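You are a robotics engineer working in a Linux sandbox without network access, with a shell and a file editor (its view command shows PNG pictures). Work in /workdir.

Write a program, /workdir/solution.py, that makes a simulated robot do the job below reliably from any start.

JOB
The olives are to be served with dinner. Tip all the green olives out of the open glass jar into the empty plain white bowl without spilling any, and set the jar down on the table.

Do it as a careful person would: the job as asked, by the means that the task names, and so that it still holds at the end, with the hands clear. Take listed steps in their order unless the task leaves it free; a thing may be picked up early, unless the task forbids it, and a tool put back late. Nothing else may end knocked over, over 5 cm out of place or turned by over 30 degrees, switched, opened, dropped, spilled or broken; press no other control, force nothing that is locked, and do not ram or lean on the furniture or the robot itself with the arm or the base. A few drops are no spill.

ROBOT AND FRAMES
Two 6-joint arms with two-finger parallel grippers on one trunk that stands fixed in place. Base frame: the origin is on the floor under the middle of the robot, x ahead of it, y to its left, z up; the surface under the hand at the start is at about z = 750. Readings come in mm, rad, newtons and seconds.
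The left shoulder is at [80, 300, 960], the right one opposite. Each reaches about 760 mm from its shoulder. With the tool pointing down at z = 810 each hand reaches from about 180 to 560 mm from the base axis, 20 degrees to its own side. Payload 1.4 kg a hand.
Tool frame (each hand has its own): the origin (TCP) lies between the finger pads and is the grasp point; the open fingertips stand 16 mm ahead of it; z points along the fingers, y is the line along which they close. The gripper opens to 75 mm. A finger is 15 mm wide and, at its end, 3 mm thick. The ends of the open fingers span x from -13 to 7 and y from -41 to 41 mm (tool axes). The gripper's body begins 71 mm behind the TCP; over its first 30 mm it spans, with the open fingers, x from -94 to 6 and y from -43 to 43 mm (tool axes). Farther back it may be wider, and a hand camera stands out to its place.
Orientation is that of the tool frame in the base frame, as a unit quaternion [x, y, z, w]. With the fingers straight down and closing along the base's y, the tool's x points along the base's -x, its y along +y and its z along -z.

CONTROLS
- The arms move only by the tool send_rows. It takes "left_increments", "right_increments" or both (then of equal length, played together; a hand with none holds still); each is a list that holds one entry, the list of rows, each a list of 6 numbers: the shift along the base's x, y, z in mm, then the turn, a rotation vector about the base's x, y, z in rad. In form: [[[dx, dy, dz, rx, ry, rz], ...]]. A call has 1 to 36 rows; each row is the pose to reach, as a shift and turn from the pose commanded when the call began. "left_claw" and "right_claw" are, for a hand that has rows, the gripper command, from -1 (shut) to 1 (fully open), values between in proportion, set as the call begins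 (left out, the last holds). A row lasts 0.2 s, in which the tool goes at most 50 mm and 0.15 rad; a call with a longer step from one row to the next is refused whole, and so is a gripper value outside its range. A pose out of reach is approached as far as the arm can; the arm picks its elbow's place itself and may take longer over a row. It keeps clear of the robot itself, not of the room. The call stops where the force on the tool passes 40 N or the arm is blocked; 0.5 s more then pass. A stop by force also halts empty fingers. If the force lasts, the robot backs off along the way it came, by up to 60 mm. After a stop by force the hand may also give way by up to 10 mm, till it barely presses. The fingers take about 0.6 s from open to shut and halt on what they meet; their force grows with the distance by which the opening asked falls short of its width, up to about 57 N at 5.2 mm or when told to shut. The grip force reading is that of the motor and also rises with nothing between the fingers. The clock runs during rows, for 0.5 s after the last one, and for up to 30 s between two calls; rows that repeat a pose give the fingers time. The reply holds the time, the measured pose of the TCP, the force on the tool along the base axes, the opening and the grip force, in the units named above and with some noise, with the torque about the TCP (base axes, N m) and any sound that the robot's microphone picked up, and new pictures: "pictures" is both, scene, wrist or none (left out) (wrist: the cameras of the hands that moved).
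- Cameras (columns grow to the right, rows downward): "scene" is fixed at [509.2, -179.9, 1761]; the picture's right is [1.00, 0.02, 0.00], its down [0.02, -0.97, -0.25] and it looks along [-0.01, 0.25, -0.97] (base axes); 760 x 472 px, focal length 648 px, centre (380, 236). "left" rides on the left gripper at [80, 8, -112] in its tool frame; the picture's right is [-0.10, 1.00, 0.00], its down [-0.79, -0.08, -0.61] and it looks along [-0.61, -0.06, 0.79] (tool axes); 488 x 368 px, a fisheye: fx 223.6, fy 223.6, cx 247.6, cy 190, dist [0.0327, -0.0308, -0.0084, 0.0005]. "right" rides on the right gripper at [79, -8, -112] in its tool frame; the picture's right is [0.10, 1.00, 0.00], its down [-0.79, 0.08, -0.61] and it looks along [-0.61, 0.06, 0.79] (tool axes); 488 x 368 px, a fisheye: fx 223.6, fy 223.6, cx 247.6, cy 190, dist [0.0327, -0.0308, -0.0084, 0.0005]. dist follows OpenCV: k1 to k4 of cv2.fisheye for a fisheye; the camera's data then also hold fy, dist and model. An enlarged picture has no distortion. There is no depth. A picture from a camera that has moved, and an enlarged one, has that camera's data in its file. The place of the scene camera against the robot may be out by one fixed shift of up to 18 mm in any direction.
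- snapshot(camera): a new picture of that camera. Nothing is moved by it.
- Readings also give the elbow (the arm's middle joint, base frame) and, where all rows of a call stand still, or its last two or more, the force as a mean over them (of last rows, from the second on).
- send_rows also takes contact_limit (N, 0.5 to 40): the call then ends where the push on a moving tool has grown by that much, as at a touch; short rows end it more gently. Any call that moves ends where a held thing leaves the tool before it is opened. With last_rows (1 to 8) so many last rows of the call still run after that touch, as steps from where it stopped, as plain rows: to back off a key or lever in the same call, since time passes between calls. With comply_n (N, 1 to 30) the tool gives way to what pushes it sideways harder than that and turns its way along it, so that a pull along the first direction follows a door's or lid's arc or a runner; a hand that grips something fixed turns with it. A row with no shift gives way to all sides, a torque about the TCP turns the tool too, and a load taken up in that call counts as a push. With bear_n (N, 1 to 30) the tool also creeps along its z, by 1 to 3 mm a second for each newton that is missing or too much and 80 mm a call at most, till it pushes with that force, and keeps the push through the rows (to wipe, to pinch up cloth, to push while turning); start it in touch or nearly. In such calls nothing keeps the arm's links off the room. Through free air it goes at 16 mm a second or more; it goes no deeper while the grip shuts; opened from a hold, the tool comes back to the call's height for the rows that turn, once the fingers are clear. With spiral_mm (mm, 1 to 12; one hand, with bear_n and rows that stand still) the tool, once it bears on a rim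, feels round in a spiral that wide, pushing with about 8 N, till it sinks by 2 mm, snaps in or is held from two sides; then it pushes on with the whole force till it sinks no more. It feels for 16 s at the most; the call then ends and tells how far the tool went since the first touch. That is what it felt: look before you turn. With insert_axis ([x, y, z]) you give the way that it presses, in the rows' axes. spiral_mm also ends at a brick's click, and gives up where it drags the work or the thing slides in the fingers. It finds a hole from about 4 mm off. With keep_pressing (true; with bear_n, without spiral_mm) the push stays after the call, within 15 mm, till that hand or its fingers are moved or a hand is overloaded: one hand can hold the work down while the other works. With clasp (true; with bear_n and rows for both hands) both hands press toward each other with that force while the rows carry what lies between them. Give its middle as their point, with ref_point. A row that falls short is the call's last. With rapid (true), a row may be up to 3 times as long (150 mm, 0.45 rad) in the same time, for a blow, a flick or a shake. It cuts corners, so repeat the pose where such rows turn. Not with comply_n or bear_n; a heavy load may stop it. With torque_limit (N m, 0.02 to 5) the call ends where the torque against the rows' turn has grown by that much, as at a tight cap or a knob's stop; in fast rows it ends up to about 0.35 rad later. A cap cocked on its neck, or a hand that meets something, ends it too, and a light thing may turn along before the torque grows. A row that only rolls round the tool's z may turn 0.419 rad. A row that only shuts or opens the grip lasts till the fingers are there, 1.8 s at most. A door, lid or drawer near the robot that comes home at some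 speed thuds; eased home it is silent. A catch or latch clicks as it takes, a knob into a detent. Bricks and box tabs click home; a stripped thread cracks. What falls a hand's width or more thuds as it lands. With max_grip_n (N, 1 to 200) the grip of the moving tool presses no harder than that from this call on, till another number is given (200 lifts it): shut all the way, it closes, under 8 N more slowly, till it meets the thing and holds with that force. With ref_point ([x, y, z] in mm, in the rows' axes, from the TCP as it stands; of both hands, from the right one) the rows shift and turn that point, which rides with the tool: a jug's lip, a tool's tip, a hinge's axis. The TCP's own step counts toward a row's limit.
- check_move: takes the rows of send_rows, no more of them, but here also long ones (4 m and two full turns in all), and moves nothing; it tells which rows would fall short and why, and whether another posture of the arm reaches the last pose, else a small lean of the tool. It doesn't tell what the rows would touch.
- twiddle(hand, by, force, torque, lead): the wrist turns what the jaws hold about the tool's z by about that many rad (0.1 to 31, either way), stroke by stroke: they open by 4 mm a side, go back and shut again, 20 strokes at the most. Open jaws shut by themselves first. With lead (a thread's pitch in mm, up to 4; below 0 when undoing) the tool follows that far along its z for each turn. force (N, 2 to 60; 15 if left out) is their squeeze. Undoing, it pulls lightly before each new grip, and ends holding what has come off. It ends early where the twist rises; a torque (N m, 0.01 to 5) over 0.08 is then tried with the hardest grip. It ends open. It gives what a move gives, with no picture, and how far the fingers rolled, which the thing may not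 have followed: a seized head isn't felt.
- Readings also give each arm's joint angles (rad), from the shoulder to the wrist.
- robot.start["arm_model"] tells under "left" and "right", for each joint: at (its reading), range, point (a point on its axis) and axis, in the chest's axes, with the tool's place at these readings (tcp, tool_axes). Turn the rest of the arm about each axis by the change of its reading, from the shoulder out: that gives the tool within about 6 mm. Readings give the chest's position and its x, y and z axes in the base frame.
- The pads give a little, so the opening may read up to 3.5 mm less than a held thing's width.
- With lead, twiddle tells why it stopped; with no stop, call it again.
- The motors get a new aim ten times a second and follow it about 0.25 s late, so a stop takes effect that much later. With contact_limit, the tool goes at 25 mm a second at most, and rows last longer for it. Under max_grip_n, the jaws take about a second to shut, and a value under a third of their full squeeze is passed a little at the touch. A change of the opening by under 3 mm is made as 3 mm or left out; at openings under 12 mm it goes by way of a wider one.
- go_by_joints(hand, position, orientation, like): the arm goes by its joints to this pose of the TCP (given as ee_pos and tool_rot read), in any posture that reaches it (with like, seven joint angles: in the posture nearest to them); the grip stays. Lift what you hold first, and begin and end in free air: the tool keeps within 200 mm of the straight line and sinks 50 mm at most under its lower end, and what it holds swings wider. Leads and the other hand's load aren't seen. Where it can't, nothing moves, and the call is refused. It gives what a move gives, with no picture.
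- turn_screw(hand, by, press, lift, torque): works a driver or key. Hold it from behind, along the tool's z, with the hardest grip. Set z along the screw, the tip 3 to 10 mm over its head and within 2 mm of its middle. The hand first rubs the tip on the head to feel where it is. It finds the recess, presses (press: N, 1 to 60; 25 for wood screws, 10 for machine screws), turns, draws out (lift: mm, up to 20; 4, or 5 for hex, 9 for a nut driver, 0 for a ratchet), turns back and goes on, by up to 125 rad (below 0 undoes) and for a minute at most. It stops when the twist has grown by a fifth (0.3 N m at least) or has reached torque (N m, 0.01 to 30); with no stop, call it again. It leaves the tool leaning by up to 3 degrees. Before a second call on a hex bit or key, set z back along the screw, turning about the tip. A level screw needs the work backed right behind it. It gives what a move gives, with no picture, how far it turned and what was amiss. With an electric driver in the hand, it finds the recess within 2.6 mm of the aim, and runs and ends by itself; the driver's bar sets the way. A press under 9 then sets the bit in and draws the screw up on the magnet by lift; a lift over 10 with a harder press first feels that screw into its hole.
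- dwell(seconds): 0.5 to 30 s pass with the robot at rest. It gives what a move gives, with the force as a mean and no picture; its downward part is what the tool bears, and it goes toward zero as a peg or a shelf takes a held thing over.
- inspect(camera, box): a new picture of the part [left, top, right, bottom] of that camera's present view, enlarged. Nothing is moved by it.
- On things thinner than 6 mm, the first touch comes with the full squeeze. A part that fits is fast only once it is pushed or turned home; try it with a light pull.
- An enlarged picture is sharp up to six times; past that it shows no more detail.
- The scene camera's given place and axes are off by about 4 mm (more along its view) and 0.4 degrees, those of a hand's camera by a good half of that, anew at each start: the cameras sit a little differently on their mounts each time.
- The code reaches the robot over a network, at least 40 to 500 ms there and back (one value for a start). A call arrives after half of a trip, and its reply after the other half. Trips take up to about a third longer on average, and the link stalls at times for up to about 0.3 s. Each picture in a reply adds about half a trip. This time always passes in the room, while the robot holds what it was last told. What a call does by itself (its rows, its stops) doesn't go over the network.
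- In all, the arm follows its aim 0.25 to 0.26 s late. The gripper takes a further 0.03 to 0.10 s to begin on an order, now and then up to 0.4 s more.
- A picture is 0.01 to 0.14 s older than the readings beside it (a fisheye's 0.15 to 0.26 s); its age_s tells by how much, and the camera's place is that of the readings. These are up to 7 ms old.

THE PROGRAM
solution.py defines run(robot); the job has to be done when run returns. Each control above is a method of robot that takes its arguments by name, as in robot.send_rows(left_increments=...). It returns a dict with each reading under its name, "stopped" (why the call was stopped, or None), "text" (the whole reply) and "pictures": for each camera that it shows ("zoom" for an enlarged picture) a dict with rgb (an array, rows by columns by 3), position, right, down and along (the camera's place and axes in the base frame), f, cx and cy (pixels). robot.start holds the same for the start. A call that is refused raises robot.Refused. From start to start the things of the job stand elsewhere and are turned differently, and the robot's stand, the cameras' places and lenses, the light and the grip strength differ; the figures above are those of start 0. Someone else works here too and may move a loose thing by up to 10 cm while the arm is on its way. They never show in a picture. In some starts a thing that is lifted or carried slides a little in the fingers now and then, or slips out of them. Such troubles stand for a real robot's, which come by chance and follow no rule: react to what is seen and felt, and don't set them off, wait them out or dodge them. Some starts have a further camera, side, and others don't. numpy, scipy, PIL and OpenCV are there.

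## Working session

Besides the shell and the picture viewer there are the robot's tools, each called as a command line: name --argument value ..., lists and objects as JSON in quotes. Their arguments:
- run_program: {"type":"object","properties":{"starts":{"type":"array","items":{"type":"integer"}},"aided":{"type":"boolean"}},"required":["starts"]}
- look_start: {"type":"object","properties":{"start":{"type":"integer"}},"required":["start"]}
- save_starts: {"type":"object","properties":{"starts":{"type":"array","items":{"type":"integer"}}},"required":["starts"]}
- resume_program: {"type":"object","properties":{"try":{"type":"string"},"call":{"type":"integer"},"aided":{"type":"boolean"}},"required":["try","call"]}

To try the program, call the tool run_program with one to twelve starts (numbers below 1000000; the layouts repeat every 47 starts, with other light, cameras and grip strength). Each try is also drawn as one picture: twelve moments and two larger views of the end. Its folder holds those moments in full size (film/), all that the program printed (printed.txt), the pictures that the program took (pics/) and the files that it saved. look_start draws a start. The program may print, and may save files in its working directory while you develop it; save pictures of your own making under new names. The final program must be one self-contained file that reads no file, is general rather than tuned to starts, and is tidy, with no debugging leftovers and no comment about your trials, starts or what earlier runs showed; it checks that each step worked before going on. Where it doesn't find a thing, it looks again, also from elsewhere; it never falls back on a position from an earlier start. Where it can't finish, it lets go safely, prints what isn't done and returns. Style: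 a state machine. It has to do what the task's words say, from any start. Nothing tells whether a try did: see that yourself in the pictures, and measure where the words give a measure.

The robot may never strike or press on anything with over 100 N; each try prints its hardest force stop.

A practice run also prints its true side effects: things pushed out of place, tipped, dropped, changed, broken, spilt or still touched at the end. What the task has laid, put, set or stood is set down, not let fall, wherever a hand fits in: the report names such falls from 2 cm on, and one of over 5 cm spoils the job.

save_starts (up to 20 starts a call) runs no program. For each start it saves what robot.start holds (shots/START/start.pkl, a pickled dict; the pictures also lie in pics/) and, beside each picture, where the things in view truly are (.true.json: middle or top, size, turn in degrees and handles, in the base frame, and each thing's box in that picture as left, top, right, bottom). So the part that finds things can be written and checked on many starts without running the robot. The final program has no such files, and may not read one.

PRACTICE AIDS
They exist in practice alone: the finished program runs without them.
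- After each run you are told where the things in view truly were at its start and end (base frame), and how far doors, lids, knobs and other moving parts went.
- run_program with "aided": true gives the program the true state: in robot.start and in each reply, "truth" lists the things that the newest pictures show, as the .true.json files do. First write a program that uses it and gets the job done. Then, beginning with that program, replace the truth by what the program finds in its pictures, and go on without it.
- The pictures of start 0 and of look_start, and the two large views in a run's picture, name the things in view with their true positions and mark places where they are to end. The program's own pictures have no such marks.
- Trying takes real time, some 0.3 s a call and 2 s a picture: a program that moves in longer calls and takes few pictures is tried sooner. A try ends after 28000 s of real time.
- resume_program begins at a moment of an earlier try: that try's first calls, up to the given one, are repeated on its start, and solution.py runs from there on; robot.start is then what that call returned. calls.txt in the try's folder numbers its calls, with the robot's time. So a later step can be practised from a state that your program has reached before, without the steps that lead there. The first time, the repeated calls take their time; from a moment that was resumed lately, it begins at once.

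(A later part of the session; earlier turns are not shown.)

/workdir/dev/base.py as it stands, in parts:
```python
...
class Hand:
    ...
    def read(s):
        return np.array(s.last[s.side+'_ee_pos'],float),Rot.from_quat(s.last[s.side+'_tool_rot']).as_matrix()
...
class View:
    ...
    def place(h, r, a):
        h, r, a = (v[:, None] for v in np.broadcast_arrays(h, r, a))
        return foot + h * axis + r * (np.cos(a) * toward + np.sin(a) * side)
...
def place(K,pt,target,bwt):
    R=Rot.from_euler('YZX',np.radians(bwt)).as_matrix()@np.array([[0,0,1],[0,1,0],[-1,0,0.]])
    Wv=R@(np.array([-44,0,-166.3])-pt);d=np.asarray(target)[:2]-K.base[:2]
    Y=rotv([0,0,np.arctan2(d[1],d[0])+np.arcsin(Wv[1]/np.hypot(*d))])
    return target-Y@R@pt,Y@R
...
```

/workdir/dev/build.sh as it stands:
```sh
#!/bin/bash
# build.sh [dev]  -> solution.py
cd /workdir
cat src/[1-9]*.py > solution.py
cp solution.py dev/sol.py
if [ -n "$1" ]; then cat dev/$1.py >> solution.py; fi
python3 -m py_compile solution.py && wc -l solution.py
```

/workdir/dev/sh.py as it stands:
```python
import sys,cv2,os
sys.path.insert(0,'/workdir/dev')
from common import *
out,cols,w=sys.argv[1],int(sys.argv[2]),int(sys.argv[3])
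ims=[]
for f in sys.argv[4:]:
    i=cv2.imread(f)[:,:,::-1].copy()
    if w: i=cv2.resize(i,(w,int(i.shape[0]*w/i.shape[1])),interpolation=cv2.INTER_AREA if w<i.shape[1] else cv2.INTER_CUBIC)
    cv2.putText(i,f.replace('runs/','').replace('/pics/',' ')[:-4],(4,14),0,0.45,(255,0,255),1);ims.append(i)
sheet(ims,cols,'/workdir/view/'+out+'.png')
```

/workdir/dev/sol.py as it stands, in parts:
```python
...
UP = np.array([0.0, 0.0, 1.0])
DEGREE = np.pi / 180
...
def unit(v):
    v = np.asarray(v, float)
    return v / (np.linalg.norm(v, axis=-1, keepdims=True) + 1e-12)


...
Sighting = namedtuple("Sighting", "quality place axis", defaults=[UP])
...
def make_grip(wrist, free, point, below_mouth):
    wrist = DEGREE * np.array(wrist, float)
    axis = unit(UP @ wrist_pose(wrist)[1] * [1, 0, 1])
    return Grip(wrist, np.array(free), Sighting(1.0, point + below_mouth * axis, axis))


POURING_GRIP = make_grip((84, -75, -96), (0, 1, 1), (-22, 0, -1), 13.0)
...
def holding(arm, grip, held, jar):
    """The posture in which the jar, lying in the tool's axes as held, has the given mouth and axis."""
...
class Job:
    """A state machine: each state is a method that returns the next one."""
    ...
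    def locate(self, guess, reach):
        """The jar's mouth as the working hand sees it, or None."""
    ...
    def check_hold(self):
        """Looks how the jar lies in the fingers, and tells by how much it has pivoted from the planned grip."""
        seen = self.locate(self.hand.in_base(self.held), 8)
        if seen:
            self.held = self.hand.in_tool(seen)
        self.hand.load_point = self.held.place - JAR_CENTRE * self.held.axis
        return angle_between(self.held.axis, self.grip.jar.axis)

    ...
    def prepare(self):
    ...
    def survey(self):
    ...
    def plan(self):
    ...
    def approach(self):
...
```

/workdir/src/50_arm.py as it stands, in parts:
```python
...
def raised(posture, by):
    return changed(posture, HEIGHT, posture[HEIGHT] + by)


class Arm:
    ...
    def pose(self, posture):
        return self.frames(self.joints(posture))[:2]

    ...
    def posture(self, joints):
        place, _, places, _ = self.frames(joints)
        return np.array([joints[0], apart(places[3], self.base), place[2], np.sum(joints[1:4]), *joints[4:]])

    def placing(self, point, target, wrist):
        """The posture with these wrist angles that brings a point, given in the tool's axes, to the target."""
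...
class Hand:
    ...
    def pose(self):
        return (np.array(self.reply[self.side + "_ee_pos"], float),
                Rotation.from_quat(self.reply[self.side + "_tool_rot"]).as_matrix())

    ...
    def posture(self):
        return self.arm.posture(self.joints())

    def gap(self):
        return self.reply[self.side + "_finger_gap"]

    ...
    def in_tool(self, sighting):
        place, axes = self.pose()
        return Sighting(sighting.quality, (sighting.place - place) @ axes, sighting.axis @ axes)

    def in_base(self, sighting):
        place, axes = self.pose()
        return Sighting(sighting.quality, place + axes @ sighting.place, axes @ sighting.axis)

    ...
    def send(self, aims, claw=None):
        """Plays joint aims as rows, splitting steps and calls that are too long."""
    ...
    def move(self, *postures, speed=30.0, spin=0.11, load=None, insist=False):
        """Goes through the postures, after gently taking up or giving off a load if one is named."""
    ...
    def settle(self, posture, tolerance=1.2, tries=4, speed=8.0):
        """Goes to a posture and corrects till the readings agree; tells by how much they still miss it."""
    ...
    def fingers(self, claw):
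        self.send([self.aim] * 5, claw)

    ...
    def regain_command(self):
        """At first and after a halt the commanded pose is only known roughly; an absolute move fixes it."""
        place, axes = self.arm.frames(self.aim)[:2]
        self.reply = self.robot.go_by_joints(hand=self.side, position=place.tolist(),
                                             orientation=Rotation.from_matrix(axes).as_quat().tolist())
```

```bash
cd /workdir && cat > dev/x3.py <<'E'


np.set_printoptions(suppress=True, precision=1, linewidth=200)
def J(r): return [t for t in r['truth'] if t['name'].startswith('jar')][0]
def trial(job,s,d,w=-75,angles=(15,30,45,60)):
    global POURING_GRIP
    hand=job.hand;arm=hand.arm
    g=job.grip=POURING_GRIP=make_grip((84,w,-96),(0,1,1),(-s,0,21-s),d)
    T=lambda up:raised(holding(arm,g,g.jar,job.seen),up)
    hand.move(T(40),speed=15)
    job.seen=job.locate(job.seen,30) or job.seen
    job.seen=job.seen._replace(axis=unit(job.seen.axis*[1,0,1]))
    hand.settle(T(18),tolerance=2)
    ax=job.seen.axis
    job.seen=(job.locate(job.seen,8) or job.seen)._replace(axis=ax)
    hand.settle(T(-1.5),speed=5,tries=5,tolerance=1.5)
    R=hand.pose()[1];head=np.arctan2(R[1,1],R[0,1])/DEGREE;y0=J(hand.reply)['yaw']
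    hand.fingers(-1);job.held=hand.in_tool(job.seen);job.check_hold()
    m,a=job.held.place,job.held.axis
    t=(m[2]-m[0]-21)/(a[2]-a[0]);e=m-t*a
    out=['s %d d %d: s %.1f d %.1f phi %.0f yaw %d gap %.1f'%(s,d,-e[0],t,-np.arcsin(a[2])/DEGREE,(y0-head)%360,hand.gap())]
    p0=hand.posture();c=hand.in_base(job.held).place-13*UP;pt=m-13*a
    P=lambda dw,up:arm.placing(pt,c+up*UP,p0[3:]+[0,dw*DEGREE,0])
    piv=0
    try:
        hand.move(P(0,25),speed=6,load=6.5)
        for dw in angles:
            hand.move(P(dw,25),spin=0.05);hand.send([hand.aim]*8)
            piv=dw-J(hand.reply)['tilt'];out.append('| %d: %d %.1f'%(dw,piv,hand.gap()))
            if piv>8:break
        hand.move(P(piv,25),spin=0.06);out.append('back %d'%J(hand.reply)['tilt'])
        low=J(hand.reply)['foot_top_z'][0]-750
        hand.move(raised(hand.posture(),-low-4),speed=5)
        hand.move(hand.posture(),load=0.);hand.move(hand.posture())
    except Halted as e:
        out.append(str(e)[:60]);hand.load=0;hand.move(raised(hand.posture(),40));hand.regain_command()
    hand.fingers(1);hand.move(raised(hand.posture(),45),speed=8)
    print(*out)
    c=J(hand.reply)['centre'];job.seen=job.seen._replace(place=np.array([c[0]-4,c[1],job.seen.place[2]]))
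    return J(hand.reply)['tilt']<5
def run(robot):
    job=Job(robot);job.prepare();job.survey();job.plan();job.approach()
    for s in (10,16,22,28,34,40):
        for d in (8,13,17):
            if not trial(job,s,d):return
E
dev/build.sh x3
```

```text
1108 solution.py
```

run_program --starts '[3,16]' --aided true

```text
start 3: the program ran to its end; ended at 737 s after 364 calls; force stops 0; side effects: none; picture: runs/028_start3/film.png
truly, at the start (base frame, mm): jar of green olives middle [534.0, 143.0, 816.0], turned -122.0 degrees; cereal bowl middle [499.0, -116.0, 784.0], turned -101.0 degrees; lid middle [550.0, 250.0, 757.0], turned -90.0 degrees; dinner fork middle [705.0, -383.0, 772.0], turned 19.0 degrees; piece of stuffing middle [763.0, -320.0, 769.0], turned -51.0 degrees; piece of stuffing middle [784.0, -327.0, 768.0], turned -90.0 degrees
truly, at the end (base frame, mm): jar of green olives middle [534.0, 210.0, 816.0], turned -130.0 degrees; cereal bowl middle [499.0, -116.0, 784.0], turned -101.0 degrees; lid middle [546.0, 300.0, 757.0], turned -97.0 degrees; tongs middle [932.0, 173.0, 765.0], turned -90.0 degrees
truly, parts that move: burger sauce bottle flip lid turns from 0 (shut) to 150 (open) degrees: -0 at the start, -0 to -0 on the way, -0 at the end
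s 10 d 8: s 7.6 d 11.1 phi 11 yaw 55 gap 62.9 | 15: 0 62.9 | 30: 8 62.9 | 45: 22 62.9 back 2
s 10 d 13: s 19.0 d 24.4 phi 14 yaw 47 gap 63.3 | 15: 1 63.3 | 30: 6 63.3 | 45: 12 62.9 back 2
s 10 d 17: s 11.2 d 20.5 phi 11 yaw 44 gap 63.3 | 15: 1 63.3 | 30: 1 62.9 | 45: 4 62.9 | 60: 14 62.9 back 2
s 16 d 8: s 13.7 d 5.2 phi 18 yaw 46 gap 63.3 | 15: 1 62.9 | 30: 5 62.9 | 45: 8 62.9 | 60: 25 62.9 stopped in row 5 (left hand): the held thing left the tool; 
s 16 d 13: s 14.3 d 13.0 phi 15 yaw 58 gap 65.1 | 15: 1 65.1 | 30: 16 65.1 back 2
s 16 d 17: s 14.3 d 13.4 phi 16 yaw 57 gap 65.1 | 15: 2 65.1 | 30: 21 64.8 back 0
s 22 d 8: s 20.7 d 5.9 phi 16 yaw 53 gap 63.6 | 15: 1 63.6 | 30: 2 63.6 stopped in row 10 (left hand): the held thing left the tool;
s 22 d 13: s 27.4 d 21.5 phi 17 yaw 46 gap 62.9 | 15: 1 62.9 | 30: 7 62.9 | 45: 17 62.9 back 1
s 22 d 17: s 19.5 d 13.0 phi 15 yaw 45 gap 63.3 | 15: 0 63.3 | 30: 1 63.3 | 45: 19 62.9 back 1
s 28 d 8: s 25.7 d 3.8 phi 17 yaw 46 gap 61.8 | 15: 7 61.8 | 30: 19 61.8 back 0
s 28 d 13: s 25.9 d 8.9 phi 18 yaw 45 gap 62.2 | 15: 7 62.2 | 30: 22 62.2 back 1
s 28 d 17: s 25.3 d 12.4 phi 17 yaw 45 gap 62.9 | 15: 1 62.9 | 30: 26 62.5 back 1
s 34 d 8: s 32.5 d 4.6 phi 17 yaw 44 gap 61.0 | 15: 1 61.0 | 30: 16 61.0 back 2
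s 34 d 13: s 36.7 d 21.1 phi 13 yaw 45 gap 62.2 | 15: 8 62.2 | 30: 24 62.2 back 1
s 34 d 17: s 35.8 d 22.8 phi 16 yaw 44 gap 62.2 | 15: 8 62.2 | 30: 13 62.2 back 1
s 40 d 8: s 38.6 d 7.4 phi 14 yaw 44 gap 60.7 | 15: 0 60.3 | 30: 15 60.3 back 2
s 40 d 13: s 45.6 d 27.1 phi 15 yaw 45 gap 61.0 | 15: 10 61.0 back 1
s 40 d 17: s 45.8 d 30.9 phi 15 yaw 44 gap 61.4 | 15: 10 61.4 back 1

start 16: the program crashed; ended at 557 s after 266 calls; force stops 0; side effects: none; picture: runs/028_start16/film.png
truly, at the start (base frame, mm): jar of green olives middle [489.0, 103.0, 816.0], turned -138.0 degrees; cereal bowl middle [559.0, -152.0, 784.0], turned 78.0 degrees; lid middle [500.0, 250.0, 757.0], turned -90.0 degrees; dinner fork middle [655.0, -383.0, 772.0], turned 19.0 degrees; piece of stuffing middle [713.0, -320.0, 769.0], turned -51.0 degrees; piece of stuffing middle [734.0, -327.0, 768.0], turned -90.0 degrees; place mat middle [781.0, -326.0, 752.0], turned -90.0 degrees; dinner plate middle [790.0, -334.0, 765.0], turned -90.0 degrees; stuffed squash middle [803.0, -289.0, 783.0]
truly, at the end (base frame, mm): jar of green olives middle [492.0, 104.0, 816.0], turned -100.0 degrees; cereal bowl middle [559.0, -152.0, 784.0], turned 78.0 degrees; lid middle [500.0, 250.0, 757.0], turned -90.0 degrees; pint glass middle [857.0, -52.0, 829.0], turned -90.0 degrees; dinner fork middle [655.0, -383.0, 772.0], turned 19.0 degrees; tongs middle [882.0, 173.0, 765.0], turned -90.0 degrees; piece of stuffing middle [713.0, -320.0, 769.0], turned -51.0 degrees
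.2 phi 17 yaw 43 gap 63.2 | 15: 1 63.2 | 30: 8 63.0 | 45: 9 63.0 back 2
s 10 d 13: s 8.9 d 12.0 phi 16 yaw 46 gap 63.8 | 15: 1 63.6 | 30: 2 63.6 | 45: 4 63.4 | 60: 15 63.0 back 1
s 10 d 17: s 7.2 d 12.7 phi 15 yaw 45 gap 63.0 | 15: 1 63.0 | 30: 1 63.0 | 45: 2 63.0 | 60: 7 63.0 back 1
s 16 d 8: s 15.5 d 9.0 phi 17 yaw 48 gap 63.8 | 15: 9 63.2 back 2
s 16 d 13: s 13.8 d 9.9 phi 17 yaw 45 gap 63.0 | 15: 2 63.0 | 30: 1 63.0 | 45: 1 63.0 | 60: 1 63.0 back 1
s 16 d 17: s 13.7 d 11.6 phi 17 yaw 46 gap 63.8 | 15: 2 63.8 | 30: 18 63.0 back 1
s 22 d 8: s 20.2 d 4.3 phi 19 yaw 47 gap 62.8 | 15: 0 62.8 | 30: 3 62.6 | 45: 17 62.6 back 1
s 22 d 13: s 19.5 d 8.1 phi 19 yaw 45 gap 63.2 | 15: 2 63.0 | 30: 13 63.0 back 2
s 22 d 17: s 17.9 d 10.0 phi 18 yaw 44 gap 63.2 | 15: 1 63.2 | 30: 20 63.0 back 3
s 28 d 8: s 39.5 d 33.0 phi 12 yaw 45 gap 61.9 | 15: 0 61.9 | 30: 9 61.9 back 1
s 28 d 13: s 26.6 d 10.7 phi 16 yaw 46 gap 62.8 | 15: 5 62.6 | 30: 18 62.6 back 2
s 28 d 17: s 25.8 d 11.2 phi 18 yaw 46 gap 62.8 | 15: 2 62.8 | 30: 16 62.4 back 2
Traceback (most recent call last):
  File "solution.py", line 1091, in trial
    hand.move(P(dw,25),spin=0.05);hand.send([hand.aim]*8)
    ~~~~~~~~~^^^^^^^^^^^^^^^^^^^^
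  File "solution.py", line 588, in move
    self.send(aims + [aims[-1], resting])
    ~~~~~~~~~^^^^^^^^^^^^^^^^^^^^^^^^^^^^
  File "solution.py", line 557, in send
    raise Halted(self.reply["stopped"])
<run_path>.Halted: stopped in row 10 (left hand): the held thing left the tool; the commanded pose is now the measured one

During handling of the above exception, another exception occurred:

Traceback (most recent call last):
  File "solution.py", line 1108, in run
    if not trial(job,s,d):return
           ~~~~~^^^^^^^^^
  File "solution.py", line 1099, in trial
    out.append(str(e)[:60]);hand.load=0;hand.move(raised(hand.posture(),40));hand.regain_command()
                                        ~~~~~~~~~^^^^^^^^^^^^^^^^^^^^^^^^^^^
  File "solution.py", line 588, in move
    self.send(aims + [aims[-1], resting])
    ~~~~~~~~~^^^^^^^^^^^^^^^^^^^^^^^^^^^^
  File "solution.py", line 557, in send
    raise Halted(self.reply["stopped"])
<run_path>.Halted: stopped in row 1 (left hand): the held thing left the tool; the commanded pose is now the measured one
```

```bash
cd /workdir && python3 - <<'E'
s=open('dev/x3.py').read()
s=s.replace("def trial(job,s,d,w=-75,angles=(15,30,45,60)):","def trial(job,s,d,w=-75,want=55,angles=(12,25,40)):")
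s=s.replace("hand.send([hand.aim]*8)","hand.send([hand.aim]*(72 if dw<20 else 25))")
s=s.replace("        low=J(hand.reply)","""        R=hand.pose()[1];yaw=(J(hand.reply)['yaw']-np.arctan2(R[1,1],R[0,1])/DEGREE)
        dl=(yaw-want+3)%30-3
        if dl>13: dl=(yaw+want-120+3)%30-3
        po=hand.posture();ax=UP@R
        gg=g._replace(wrist=po[3:]+np.array([1,0,1])*min(dl,13)*DEGREE*min(3.3,-np.tan(po[4])))
        hand.move(holding(arm,gg,Sighting(1,pt,ax),Sighting(1,job.home*[1,1,0]+(c[2]+25)*UP,UP)),spin=0.05,speed=10)
        low=J(hand.reply)""")
s=s.replace("out.append(str(e)[:60]);hand.load=0;hand.move(raised(hand.posture(),40));hand.regain_command()","""out.append(str(e)[:60]);hand.load=0
        for k in range(2):
            try: hand.move(raised(hand.posture(),20))
            except Halted: pass
        hand.regain_command()""")
s=s[:s.index("    for s in (10,16")]+"""    job.home=job.seen.place.copy()
    for s,w in ((2,-75),(6,-75),(9,-75),(12,-75),(15,-75),(9,-83),(12,-65)):
        for want in (60,52):
            if not trial(job,s,15 if w<-70 else 17,w,want):return
"""
open('dev/x4.py','w').write(s)
E
dev/build.sh x4
```

```text
1119 solution.py
```

run_program --starts '[3,16]' --aided true

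```text
start 3: the program ran to its end; ended at 44 s after 26 calls; force stops 0; side effects: pickle jar tipped; spilled 5 ml or g; spilled 5 ml, and the words allow no drop; something was spilt; picture: runs/029_start3/film.png
truly, at the start (base frame, mm): jar of green olives middle [534.0, 143.0, 816.0], turned -122.0 degrees; cereal bowl middle [499.0, -116.0, 784.0], turned -101.0 degrees; lid middle [550.0, 250.0, 757.0], turned -90.0 degrees; dinner fork middle [705.0, -383.0, 772.0], turned 19.0 degrees; piece of stuffing middle [763.0, -320.0, 769.0], turned -51.0 degrees; piece of stuffing middle [784.0, -327.0, 768.0], turned -90.0 degrees
truly, at the end (base frame, mm): jar of green olives middle [540.0, 61.0, 792.0], turned -175.0 degrees; cereal bowl middle [499.0, -116.0, 784.0], turned -101.0 degrees; lid middle [550.0, 250.0, 757.0], turned -90.0 degrees
truly, parts that move: burger sauce bottle flip lid turns from 0 (shut) to 150 (open) degrees: -0 at the start, -0 to -0 on the way, -0 at the end
s 2 d 15: s 4.6 d 21.4 phi 11 yaw 53 gap 60.7 stopped in row 7 (left hand): the held thing left the tool;

start 16: the program ran to its end; ended at 871 s after 315 calls; force stops 0; side effects: none; picture: runs/029_start16/film.png
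truly, at the start (base frame, mm): jar of green olives middle [489.0, 103.0, 816.0], turned -138.0 degrees; cereal bowl middle [559.0, -152.0, 784.0], turned 78.0 degrees; lid middle [500.0, 250.0, 757.0], turned -90.0 degrees; dinner fork middle [655.0, -383.0, 772.0], turned 19.0 degrees; piece of stuffing middle [713.0, -320.0, 769.0], turned -51.0 degrees; piece of stuffing middle [734.0, -327.0, 768.0], turned -90.0 degrees; place mat middle [781.0, -326.0, 752.0], turned -90.0 degrees; dinner plate middle [790.0, -334.0, 765.0], turned -90.0 degrees; stuffed squash middle [803.0, -289.0, 783.0]
truly, at the end (base frame, mm): jar of green olives middle [496.0, 102.0, 816.0], turned 50.0 degrees; cereal bowl middle [559.0, -152.0, 784.0], turned 78.0 degrees; lid middle [500.0, 250.0, 757.0], turned -90.0 degrees; pint glass middle [857.0, -52.0, 829.0], turned -90.0 degrees; dinner fork middle [655.0, -383.0, 772.0], turned 19.0 degrees; tongs middle [882.0, 173.0, 765.0], turned -90.0 degrees
truly, parts that move: tongs arm turns from 0 (shut) to 44 (open) degrees: -0 at the start, -0 to -0 on the way, -0 at the end
s 2 d 15: s 7.3 d 22.1 phi 13 yaw 43 gap 63.2 | 12: 1 63.0 | 25: 2 63.0 | 40: 7 63.0 back 1
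s 2 d 15: s -3.0 d 8.8 phi 15 yaw 30 gap 60.9 | 12: 5 60.3 stopped in row 7 (left hand): the held thing left the tool; 
s 6 d 15: s 4.3 d 15.0 phi 16 yaw 321 gap 65.7 | 12: 0 64.0 | 25: 9 63.0 back 2
s 6 d 15: s 3.7 d 13.9 phi 16 yaw 303 gap 64.3 | 12: 1 63.0 | 25: 12 63.0 back 2
s 9 d 15: s 9.0 d 16.6 phi 15 yaw 310 gap 64.3 | 12: 2 64.0 | 25: 1 64.0 | 40: 1 64.0 back 1
s 9 d 15: s 7.2 d 13.7 phi 16 yaw 302 gap 65.1 | 12: 3 65.1 | 25: 12 65.1 back 1
s 12 d 15: s 7.1 d 10.9 phi 14 yaw 292 gap 63.0 | 12: 0 63.0 | 25: 0 63.0 | 40: 7 63.0 back 3
s 12 d 15: s 10.5 d 13.7 phi 15 yaw 271 gap 65.1 | 12: 1 65.1 | 25: 13 65.1 back 2
s 15 d 15: s 12.9 d 12.1 phi 15 yaw 261 gap 64.5 | 12: 6 64.5 | 25: 20 63.6 back 2
s 15 d 15: s 11.9 d 12.8 phi 17 yaw 243 gap 65.1 | 12: 2 65.1 | 25: 4 65.1 | 40: 22 64.9 back 3
s 9 d 15: s 13.3 d 22.4 phi 4 yaw 246 gap 63.8 | 12: 1 64.0 | 25: 0 63.8 | 40: 24 63.0 back 3
s 9 d 15: s 13.4 d 23.8 phi 4 yaw 243 gap 64.7 | 12: 1 64.5 stopped in row 1 (left hand): the held thing left the tool; 
s 12 d 17: s 9.8 d 13.6 phi 29 yaw 265 gap 64.9 | 12: 1 64.9 | 25: 3 64.7 | 40: 31 63.6 back 0
s 12 d 17: s 11.2 d 17.5 phi 26 yaw 243 gap 65.1 | 12: 1 65.1 | 25: 1 65.1 | 40: 14 65.1 back 1
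```

```bash
cd /workdir && ls runs/029_start16/pics | grep zoom.png | tr '\n' ' '; ls runs/028_start3/pics | grep zoom.png | head -12| tr '\n' ' '; f=($(ls runs/029_start16/pics/*zoom.png)); g=($(ls runs/028_start3/pics/*zoom.png)); python3 dev/sh.py a 3 400 ${f[4]} ${f[5]} ${f[17]} ${f[35]} ${g[7]} ${g[8]}
```

```text
001_zoom.png 004_zoom.png 011_zoom.png 014_zoom.png 017_zoom.png 022_zoom.png 047_zoom.png 050_zoom.png 054_zoom.png 070_zoom.png 073_zoom.png 077_zoom.png 097_zoom.png 100_zoom.png 105_zoom.png 123_zoom.png 125_zoom.png 128_zoom.png 149_zoom.png 153_zoom.png 158_zoom.png 176_zoom.png 178_zoom.png 182_zoom.png 202_zoom.png 204_zoom.png 207_zoom.png 224_zoom.png 226_zoom.png 229_zoom.png 246_zoom.png 251_zoom.png 255_zoom.png 273_zoom.png 275_zoom.png 279_zoom.png 297_zoom.png 299_zoom.png 302_zoom.png 316_zoom.png 320_zoom.png 324_zoom.png 342_zoom.png 344_zoom.png 348_zoom.png 001_zoom.png 004_zoom.png 011_zoom.png 014_zoom.png 017_zoom.png 020_zoom.png 041_zoom.png 044_zoom.png 048_zoom.png 068_zoom.png 072_zoom.png 076_zoom.png 
```

View /workdir/view/a.png

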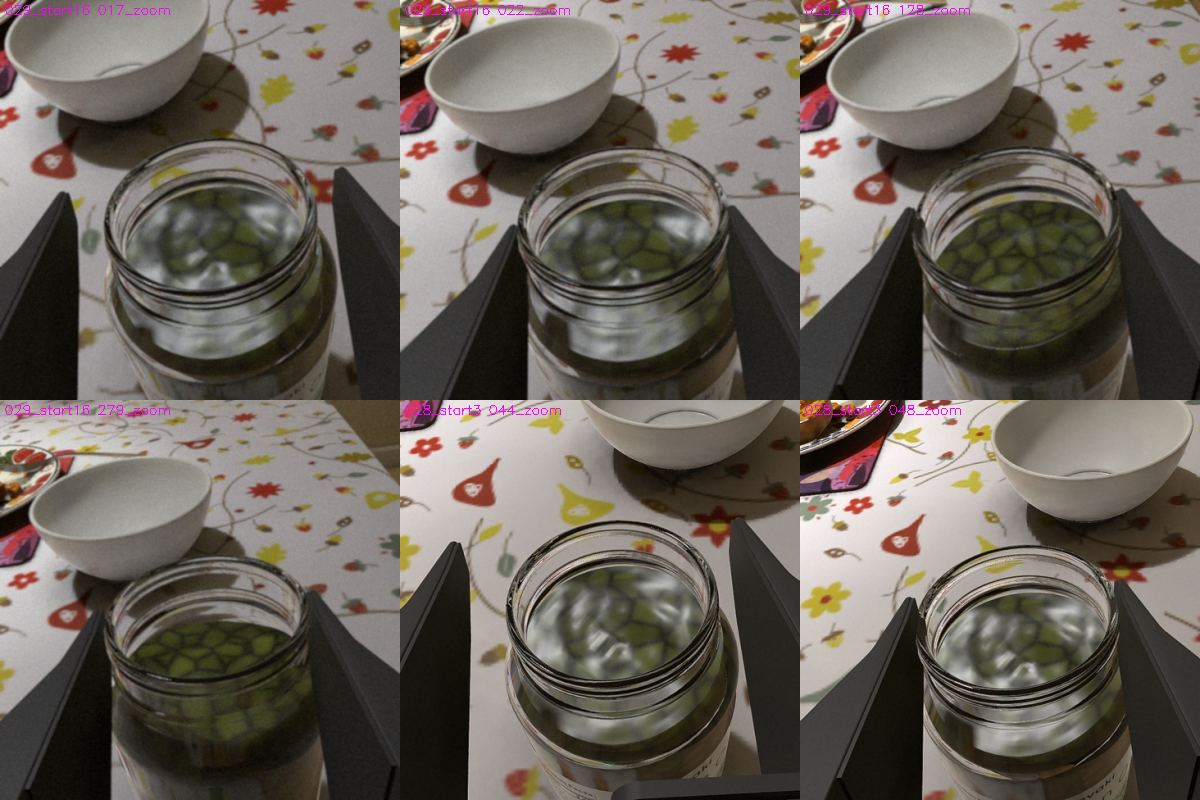

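```bash
cd /workdir && ls && wc -l src/*.py && cat src/10_head.py src/20_view.py src/30_find.py
```

```text
__pycache__
data.txt
dev
log.txt
pics
runs
shots
solution.py
src
start0
view
   90 src/10_head.py
   87 src/20_view.py
   62 src/30_find.py
  149 src/40_fit.py
  233 src/50_arm.py
  102 src/60_plan.py
  340 src/70_job.py
 1063 total
"""Tips the olives from their jar into the white bowl and sets the jar down.

The jar is wider than the gripper, so it is held by its neck. It only runs empty when nearly upside down, which the
wrist allows if it takes the jar sideways with the camera on top. That grip has a short reach, so a jar that stands
far off is first fetched nearer with the camera below. Lengths are in mm, angles in rad, forces in N.
"""
from collections import Counter, namedtuple

import cv2
import numpy as np
from scipy.optimize import minimize
from scipy.spatial.transform import Rotation

UP = np.array([0.0, 0.0, 1.0])
DEGREE = np.pi / 180
TABLE = 750.0
JAR_HEIGHT, JAR_RADIUS, MOUTH_RADIUS = 133.0, 42.0, 30.3
BOWL_HEIGHT, BOWL_RADIUS = 68.0, 74.5
LID_HEIGHT, LID_RADIUS = 14.0, 36.0


# ---------------------------------------------------------------- geometry

def unit(v):
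    v = np.asarray(v, float)
    return v / (np.linalg.norm(v, axis=-1, keepdims=True) + 1e-12)


def turn(vector):
    return Rotation.from_rotvec(vector).as_matrix()


def turn_about(axis, angle):
    """Rotation about x, y or z (axis 0, 1 or 2)."""
    i, j = (axis + 1) % 3, (axis + 2) % 3
    R = np.eye(3)
    R[i, i] = R[j, j] = np.cos(angle)
    R[j, i] = np.sin(angle)
    R[i, j] = -R[j, i]
    return R


def turn_between(a, b):
    a, b = unit(a), unit(b)
    cross = np.cross(a, b)
    return turn(unit(cross) * np.arctan2(np.linalg.norm(cross), a @ b))


def angle_between(a, b):
    return np.arccos(np.clip(unit(a) @ unit(b), -1, 1))


def at_height(place, z):
    return np.array([place[0], place[1], z], float)


def apart(a, b):
    """Distance as seen from above."""
    return np.linalg.norm(np.asarray(a)[..., :2] - np.asarray(b)[..., :2], axis=-1)


def spokes(count, axis=UP):
    """Unit vectors spread evenly round an axis."""
    angles = np.arange(count) * 2 * np.pi / count
    first = unit(np.cross(np.eye(3)[np.argmin(np.abs(axis))], axis))
    return np.outer(np.cos(angles), first) + np.outer(np.sin(angles), np.cross(axis, first))


def disc(radius, count):
    """Points spread evenly over a level disc."""
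    k = np.arange(count) + 0.5
    return radius * np.sqrt(k / count)[:, None] * np.column_stack([np.cos(2.4 * k), np.sin(2.4 * k), 0 * k])


def lattice(*axes):
    return np.stack(np.meshgrid(*axes, indexing="ij"), -1).reshape(-1, len(axes)).astype(float)


def ramp(value, zero, one):
    return np.clip((value - zero) / (one - zero), 0, 1)


def climb(score, size, step=1.0):
    """The local maximum of score nearest to zero, and its value."""
    simplex = np.vstack([np.zeros(size), step * np.eye(size)])
    best = minimize(lambda x: -score(x), simplex[0], method="Nelder-Mead",
                    options={"initial_simplex": simplex, "xatol": 0.05, "fatol": 1e-4, "maxfev": 80 * size})
    return best.x, -best.fun


# ---------------------------------------------------------------- pictures

Sighting = namedtuple("Sighting", "quality place axis", defaults=[UP])


def sample(image, pixels):
    flat = np.clip(pixels.reshape(-1, 2), -1e4, 1e4).astype(np.float32)
    count = len(flat)
    width = min(count, 4096)
    grid = np.pad(flat, ((0, -count % width), (0, 0))).reshape(-1, width, 2)
    values = cv2.remap(image, grid, None, cv2.INTER_LINEAR)
    return values.reshape((-1,) + image.shape[2:])[:count].reshape(pixels.shape[:-1] + image.shape[2:])


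def edge_strength(gx, gy, nx, ny, knee=0.04):
    """From 0 to 1: how clearly the colours change along the normal (nx, ny) and not across it."""
    across = np.sqrt(np.mean((gx * nx + gy * ny) ** 2, axis=-1))
    along = np.sqrt(np.mean((gy * nx - gx * ny) ** 2, axis=-1))
    return np.maximum(across - 1.5 * along, 0) / (across + knee)


class View:
    """A picture with its camera."""

    def __init__(self, picture):
        self.rgb = np.asarray(picture["rgb"]).astype(np.float32)
        self.place = np.array(picture["position"], float)
        self.axes = np.array([picture["right"], picture["down"], picture["along"]], float)
        self.focal = np.array([picture["f"], picture.get("fy", picture["f"])], float)
        self.centre = np.array([picture["cx"], picture["cy"]], float) - 0.5
        self.model, self.dist = picture.get("model"), picture.get("dist")
        self.gradients = {}

    def project(self, points):
        local = (np.asarray(points, float) - self.place) @ self.axes.T
        across, depth, k = local[..., :2], local[..., 2:], self.dist
        off = np.linalg.norm(across, axis=-1, keepdims=True) + 1e-9
        if self.model == "fisheye":
            angle = np.arctan2(off, depth)
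            a2 = np.minimum(angle, 1.35) ** 2
            scale = angle * (1 + a2 * (k[0] + a2 * (k[1] + a2 * (k[2] + a2 * k[3])))) / off
        else:
            scale = 1 / np.maximum(depth, 1.0)
            if self.model == "radial":
                r2 = np.minimum((off * scale) ** 2, 1.5)
                scale = scale * (1 + r2 * (k[0] + r2 * k[1]))
        return self.centre + self.focal * across * scale

    def shows(self, pixels):
        inside = np.all((pixels >= 2) & (pixels <= np.array(self.rgb.shape[1::-1]) - 3), axis=-1)
        if self.model == "fisheye":
            inside &= np.linalg.norm(pixels - self.centre, axis=-1) < 1.05 * self.focal[0]
        return inside

    def logarithm(self, blur, floor):
        return np.log(cv2.GaussianBlur(self.rgb, (0, 0), blur) + floor)

    def gradient(self, blur):
        if blur not in self.gradients:
            image = self.logarithm(blur, 25)
            self.gradients[blur] = [cv2.Sobel(image, cv2.CV_32F, *order) * blur / 8 for order in ((1, 0), (0, 1))]
        return self.gradients[blur]

    def edges(self, points, tangents, blur, knee=0.04):
        """How clearly an edge runs through each point along its tangent."""
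        pixels = self.project(points)
        way = unit(self.project(points + 0.1 * tangents) - pixels)
        gx, gy = (sample(g, pixels) for g in self.gradient(blur))
        return edge_strength(gx, gy, -way[..., 1:], way[..., :1], knee) * self.shows(pixels)

    def colours(self):
        """Maps of olive green, lid green and plain white, with the tablecloth taken as white."""
        image = self.logarithm(1.0, 8)
        pixels = self.project(lattice(np.arange(420, 780, 8), np.arange(-300, 300, 8), [TABLE]))
        cloth = sample(image, pixels)[self.shows(pixels)]
        if len(cloth) < 100:
            cloth = image.reshape(-1, 3)
        cloth = cloth[cloth[:, 1] >= np.percentile(cloth[:, 1], 85) - 0.7]
        image = image - np.median(cloth - cloth[:, 1:2], axis=0) - np.median(cloth[:, 1])
        light = image[..., 1]
        over_red, over_blue = light - image[..., 0], light - image[..., 2]
        return {"olive": ramp(over_red, -0.02, 0.02) * ramp(over_red, 0.2, 0.12)
                * ramp(over_blue - over_red, -0.02, 0.1) * ramp(light, -0.05, -0.35),
                "green": ramp(over_red, 0.3, 0.5) * ramp(over_blue, 0.3, 0.5),
                "plain": ramp(np.hypot(over_red - 0.02, over_blue), 0.16, 0.07) * ramp(light, -1.2, -0.8)}


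# ---------------------------------------------------------------- finding things on the table

TABLE_PLACES = lattice(np.arange(320, 900, 8), np.arange(-420, 421, 8), [TABLE])


def places_near(place, reach):
    return TABLE_PLACES[apart(TABLE_PLACES, place) < reach]


def better(*sightings):
    return max(sightings, key=lambda sighting: sighting.quality)


def share(view, image, points):
    """Mean of a map over each set of points; those outside the picture count as a little."""
    pixels = view.project(points)
    return np.where(view.shows(pixels), sample(image, pixels), 0.25).mean(axis=-1)


def best_place(score, places):
    """Tries the places, then more finely round the best of them."""
    best = places[np.argsort(-score(places[:, None]))[:12]]
    places = (best[:, None] + lattice(np.arange(-6, 7, 2), np.arange(-6, 7, 2), [0])).reshape(-1, 3)
    values = score(places[:, None])
    return Sighting(values.max(), places[np.argmax(values)])


def find_jar(view, colours, places=TABLE_PLACES):
    angles = np.linspace(-1.7, 1.7, 15)[:, None]

    def score(feet):
        away = unit((feet - view.place) * [1, 1, 0])
        behind = np.cos(angles) * away + np.sin(angles) * np.cross(UP, away)
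        return (share(view, colours["olive"], feet + disc(36, 40) + 98 * UP)
                - share(view, colours["olive"], feet + 48 * behind + 105 * UP))
    return best_place(score, places)


def find_heap(view, colours, places):
    return best_place(lambda feet: share(view, colours["olive"], feet + disc(35, 40) + 30 * UP), places)


def find_lid(view, colours, places=TABLE_PLACES):
    def score(feet):
        return (share(view, colours["green"], feet + disc(LID_RADIUS, 30) + LID_HEIGHT * UP)
                - share(view, colours["green"], feet + 52 * spokes(12) + LID_HEIGHT * UP))
    return best_place(score, places)


def find_bowl(view, colours, places=TABLE_PLACES):
    plain = cv2.erode(colours["plain"], np.ones((5, 5)))
    outward = spokes(48)

    def plainness(feet):
        return share(view, plain, feet + disc(64, 60) + BOWL_HEIGHT * UP)

    def score(feet):
        rim = view.edges(feet + BOWL_RADIUS * outward + BOWL_HEIGHT * UP, np.cross(UP, outward), 1.5, knee=0.01)
        return plainness(feet) ** 2 * ramp(rim.mean(axis=-1), 0.0, 0.75)
    return best_place(score, places[np.argsort(-plainness(places[:, None]))[:800]])
```

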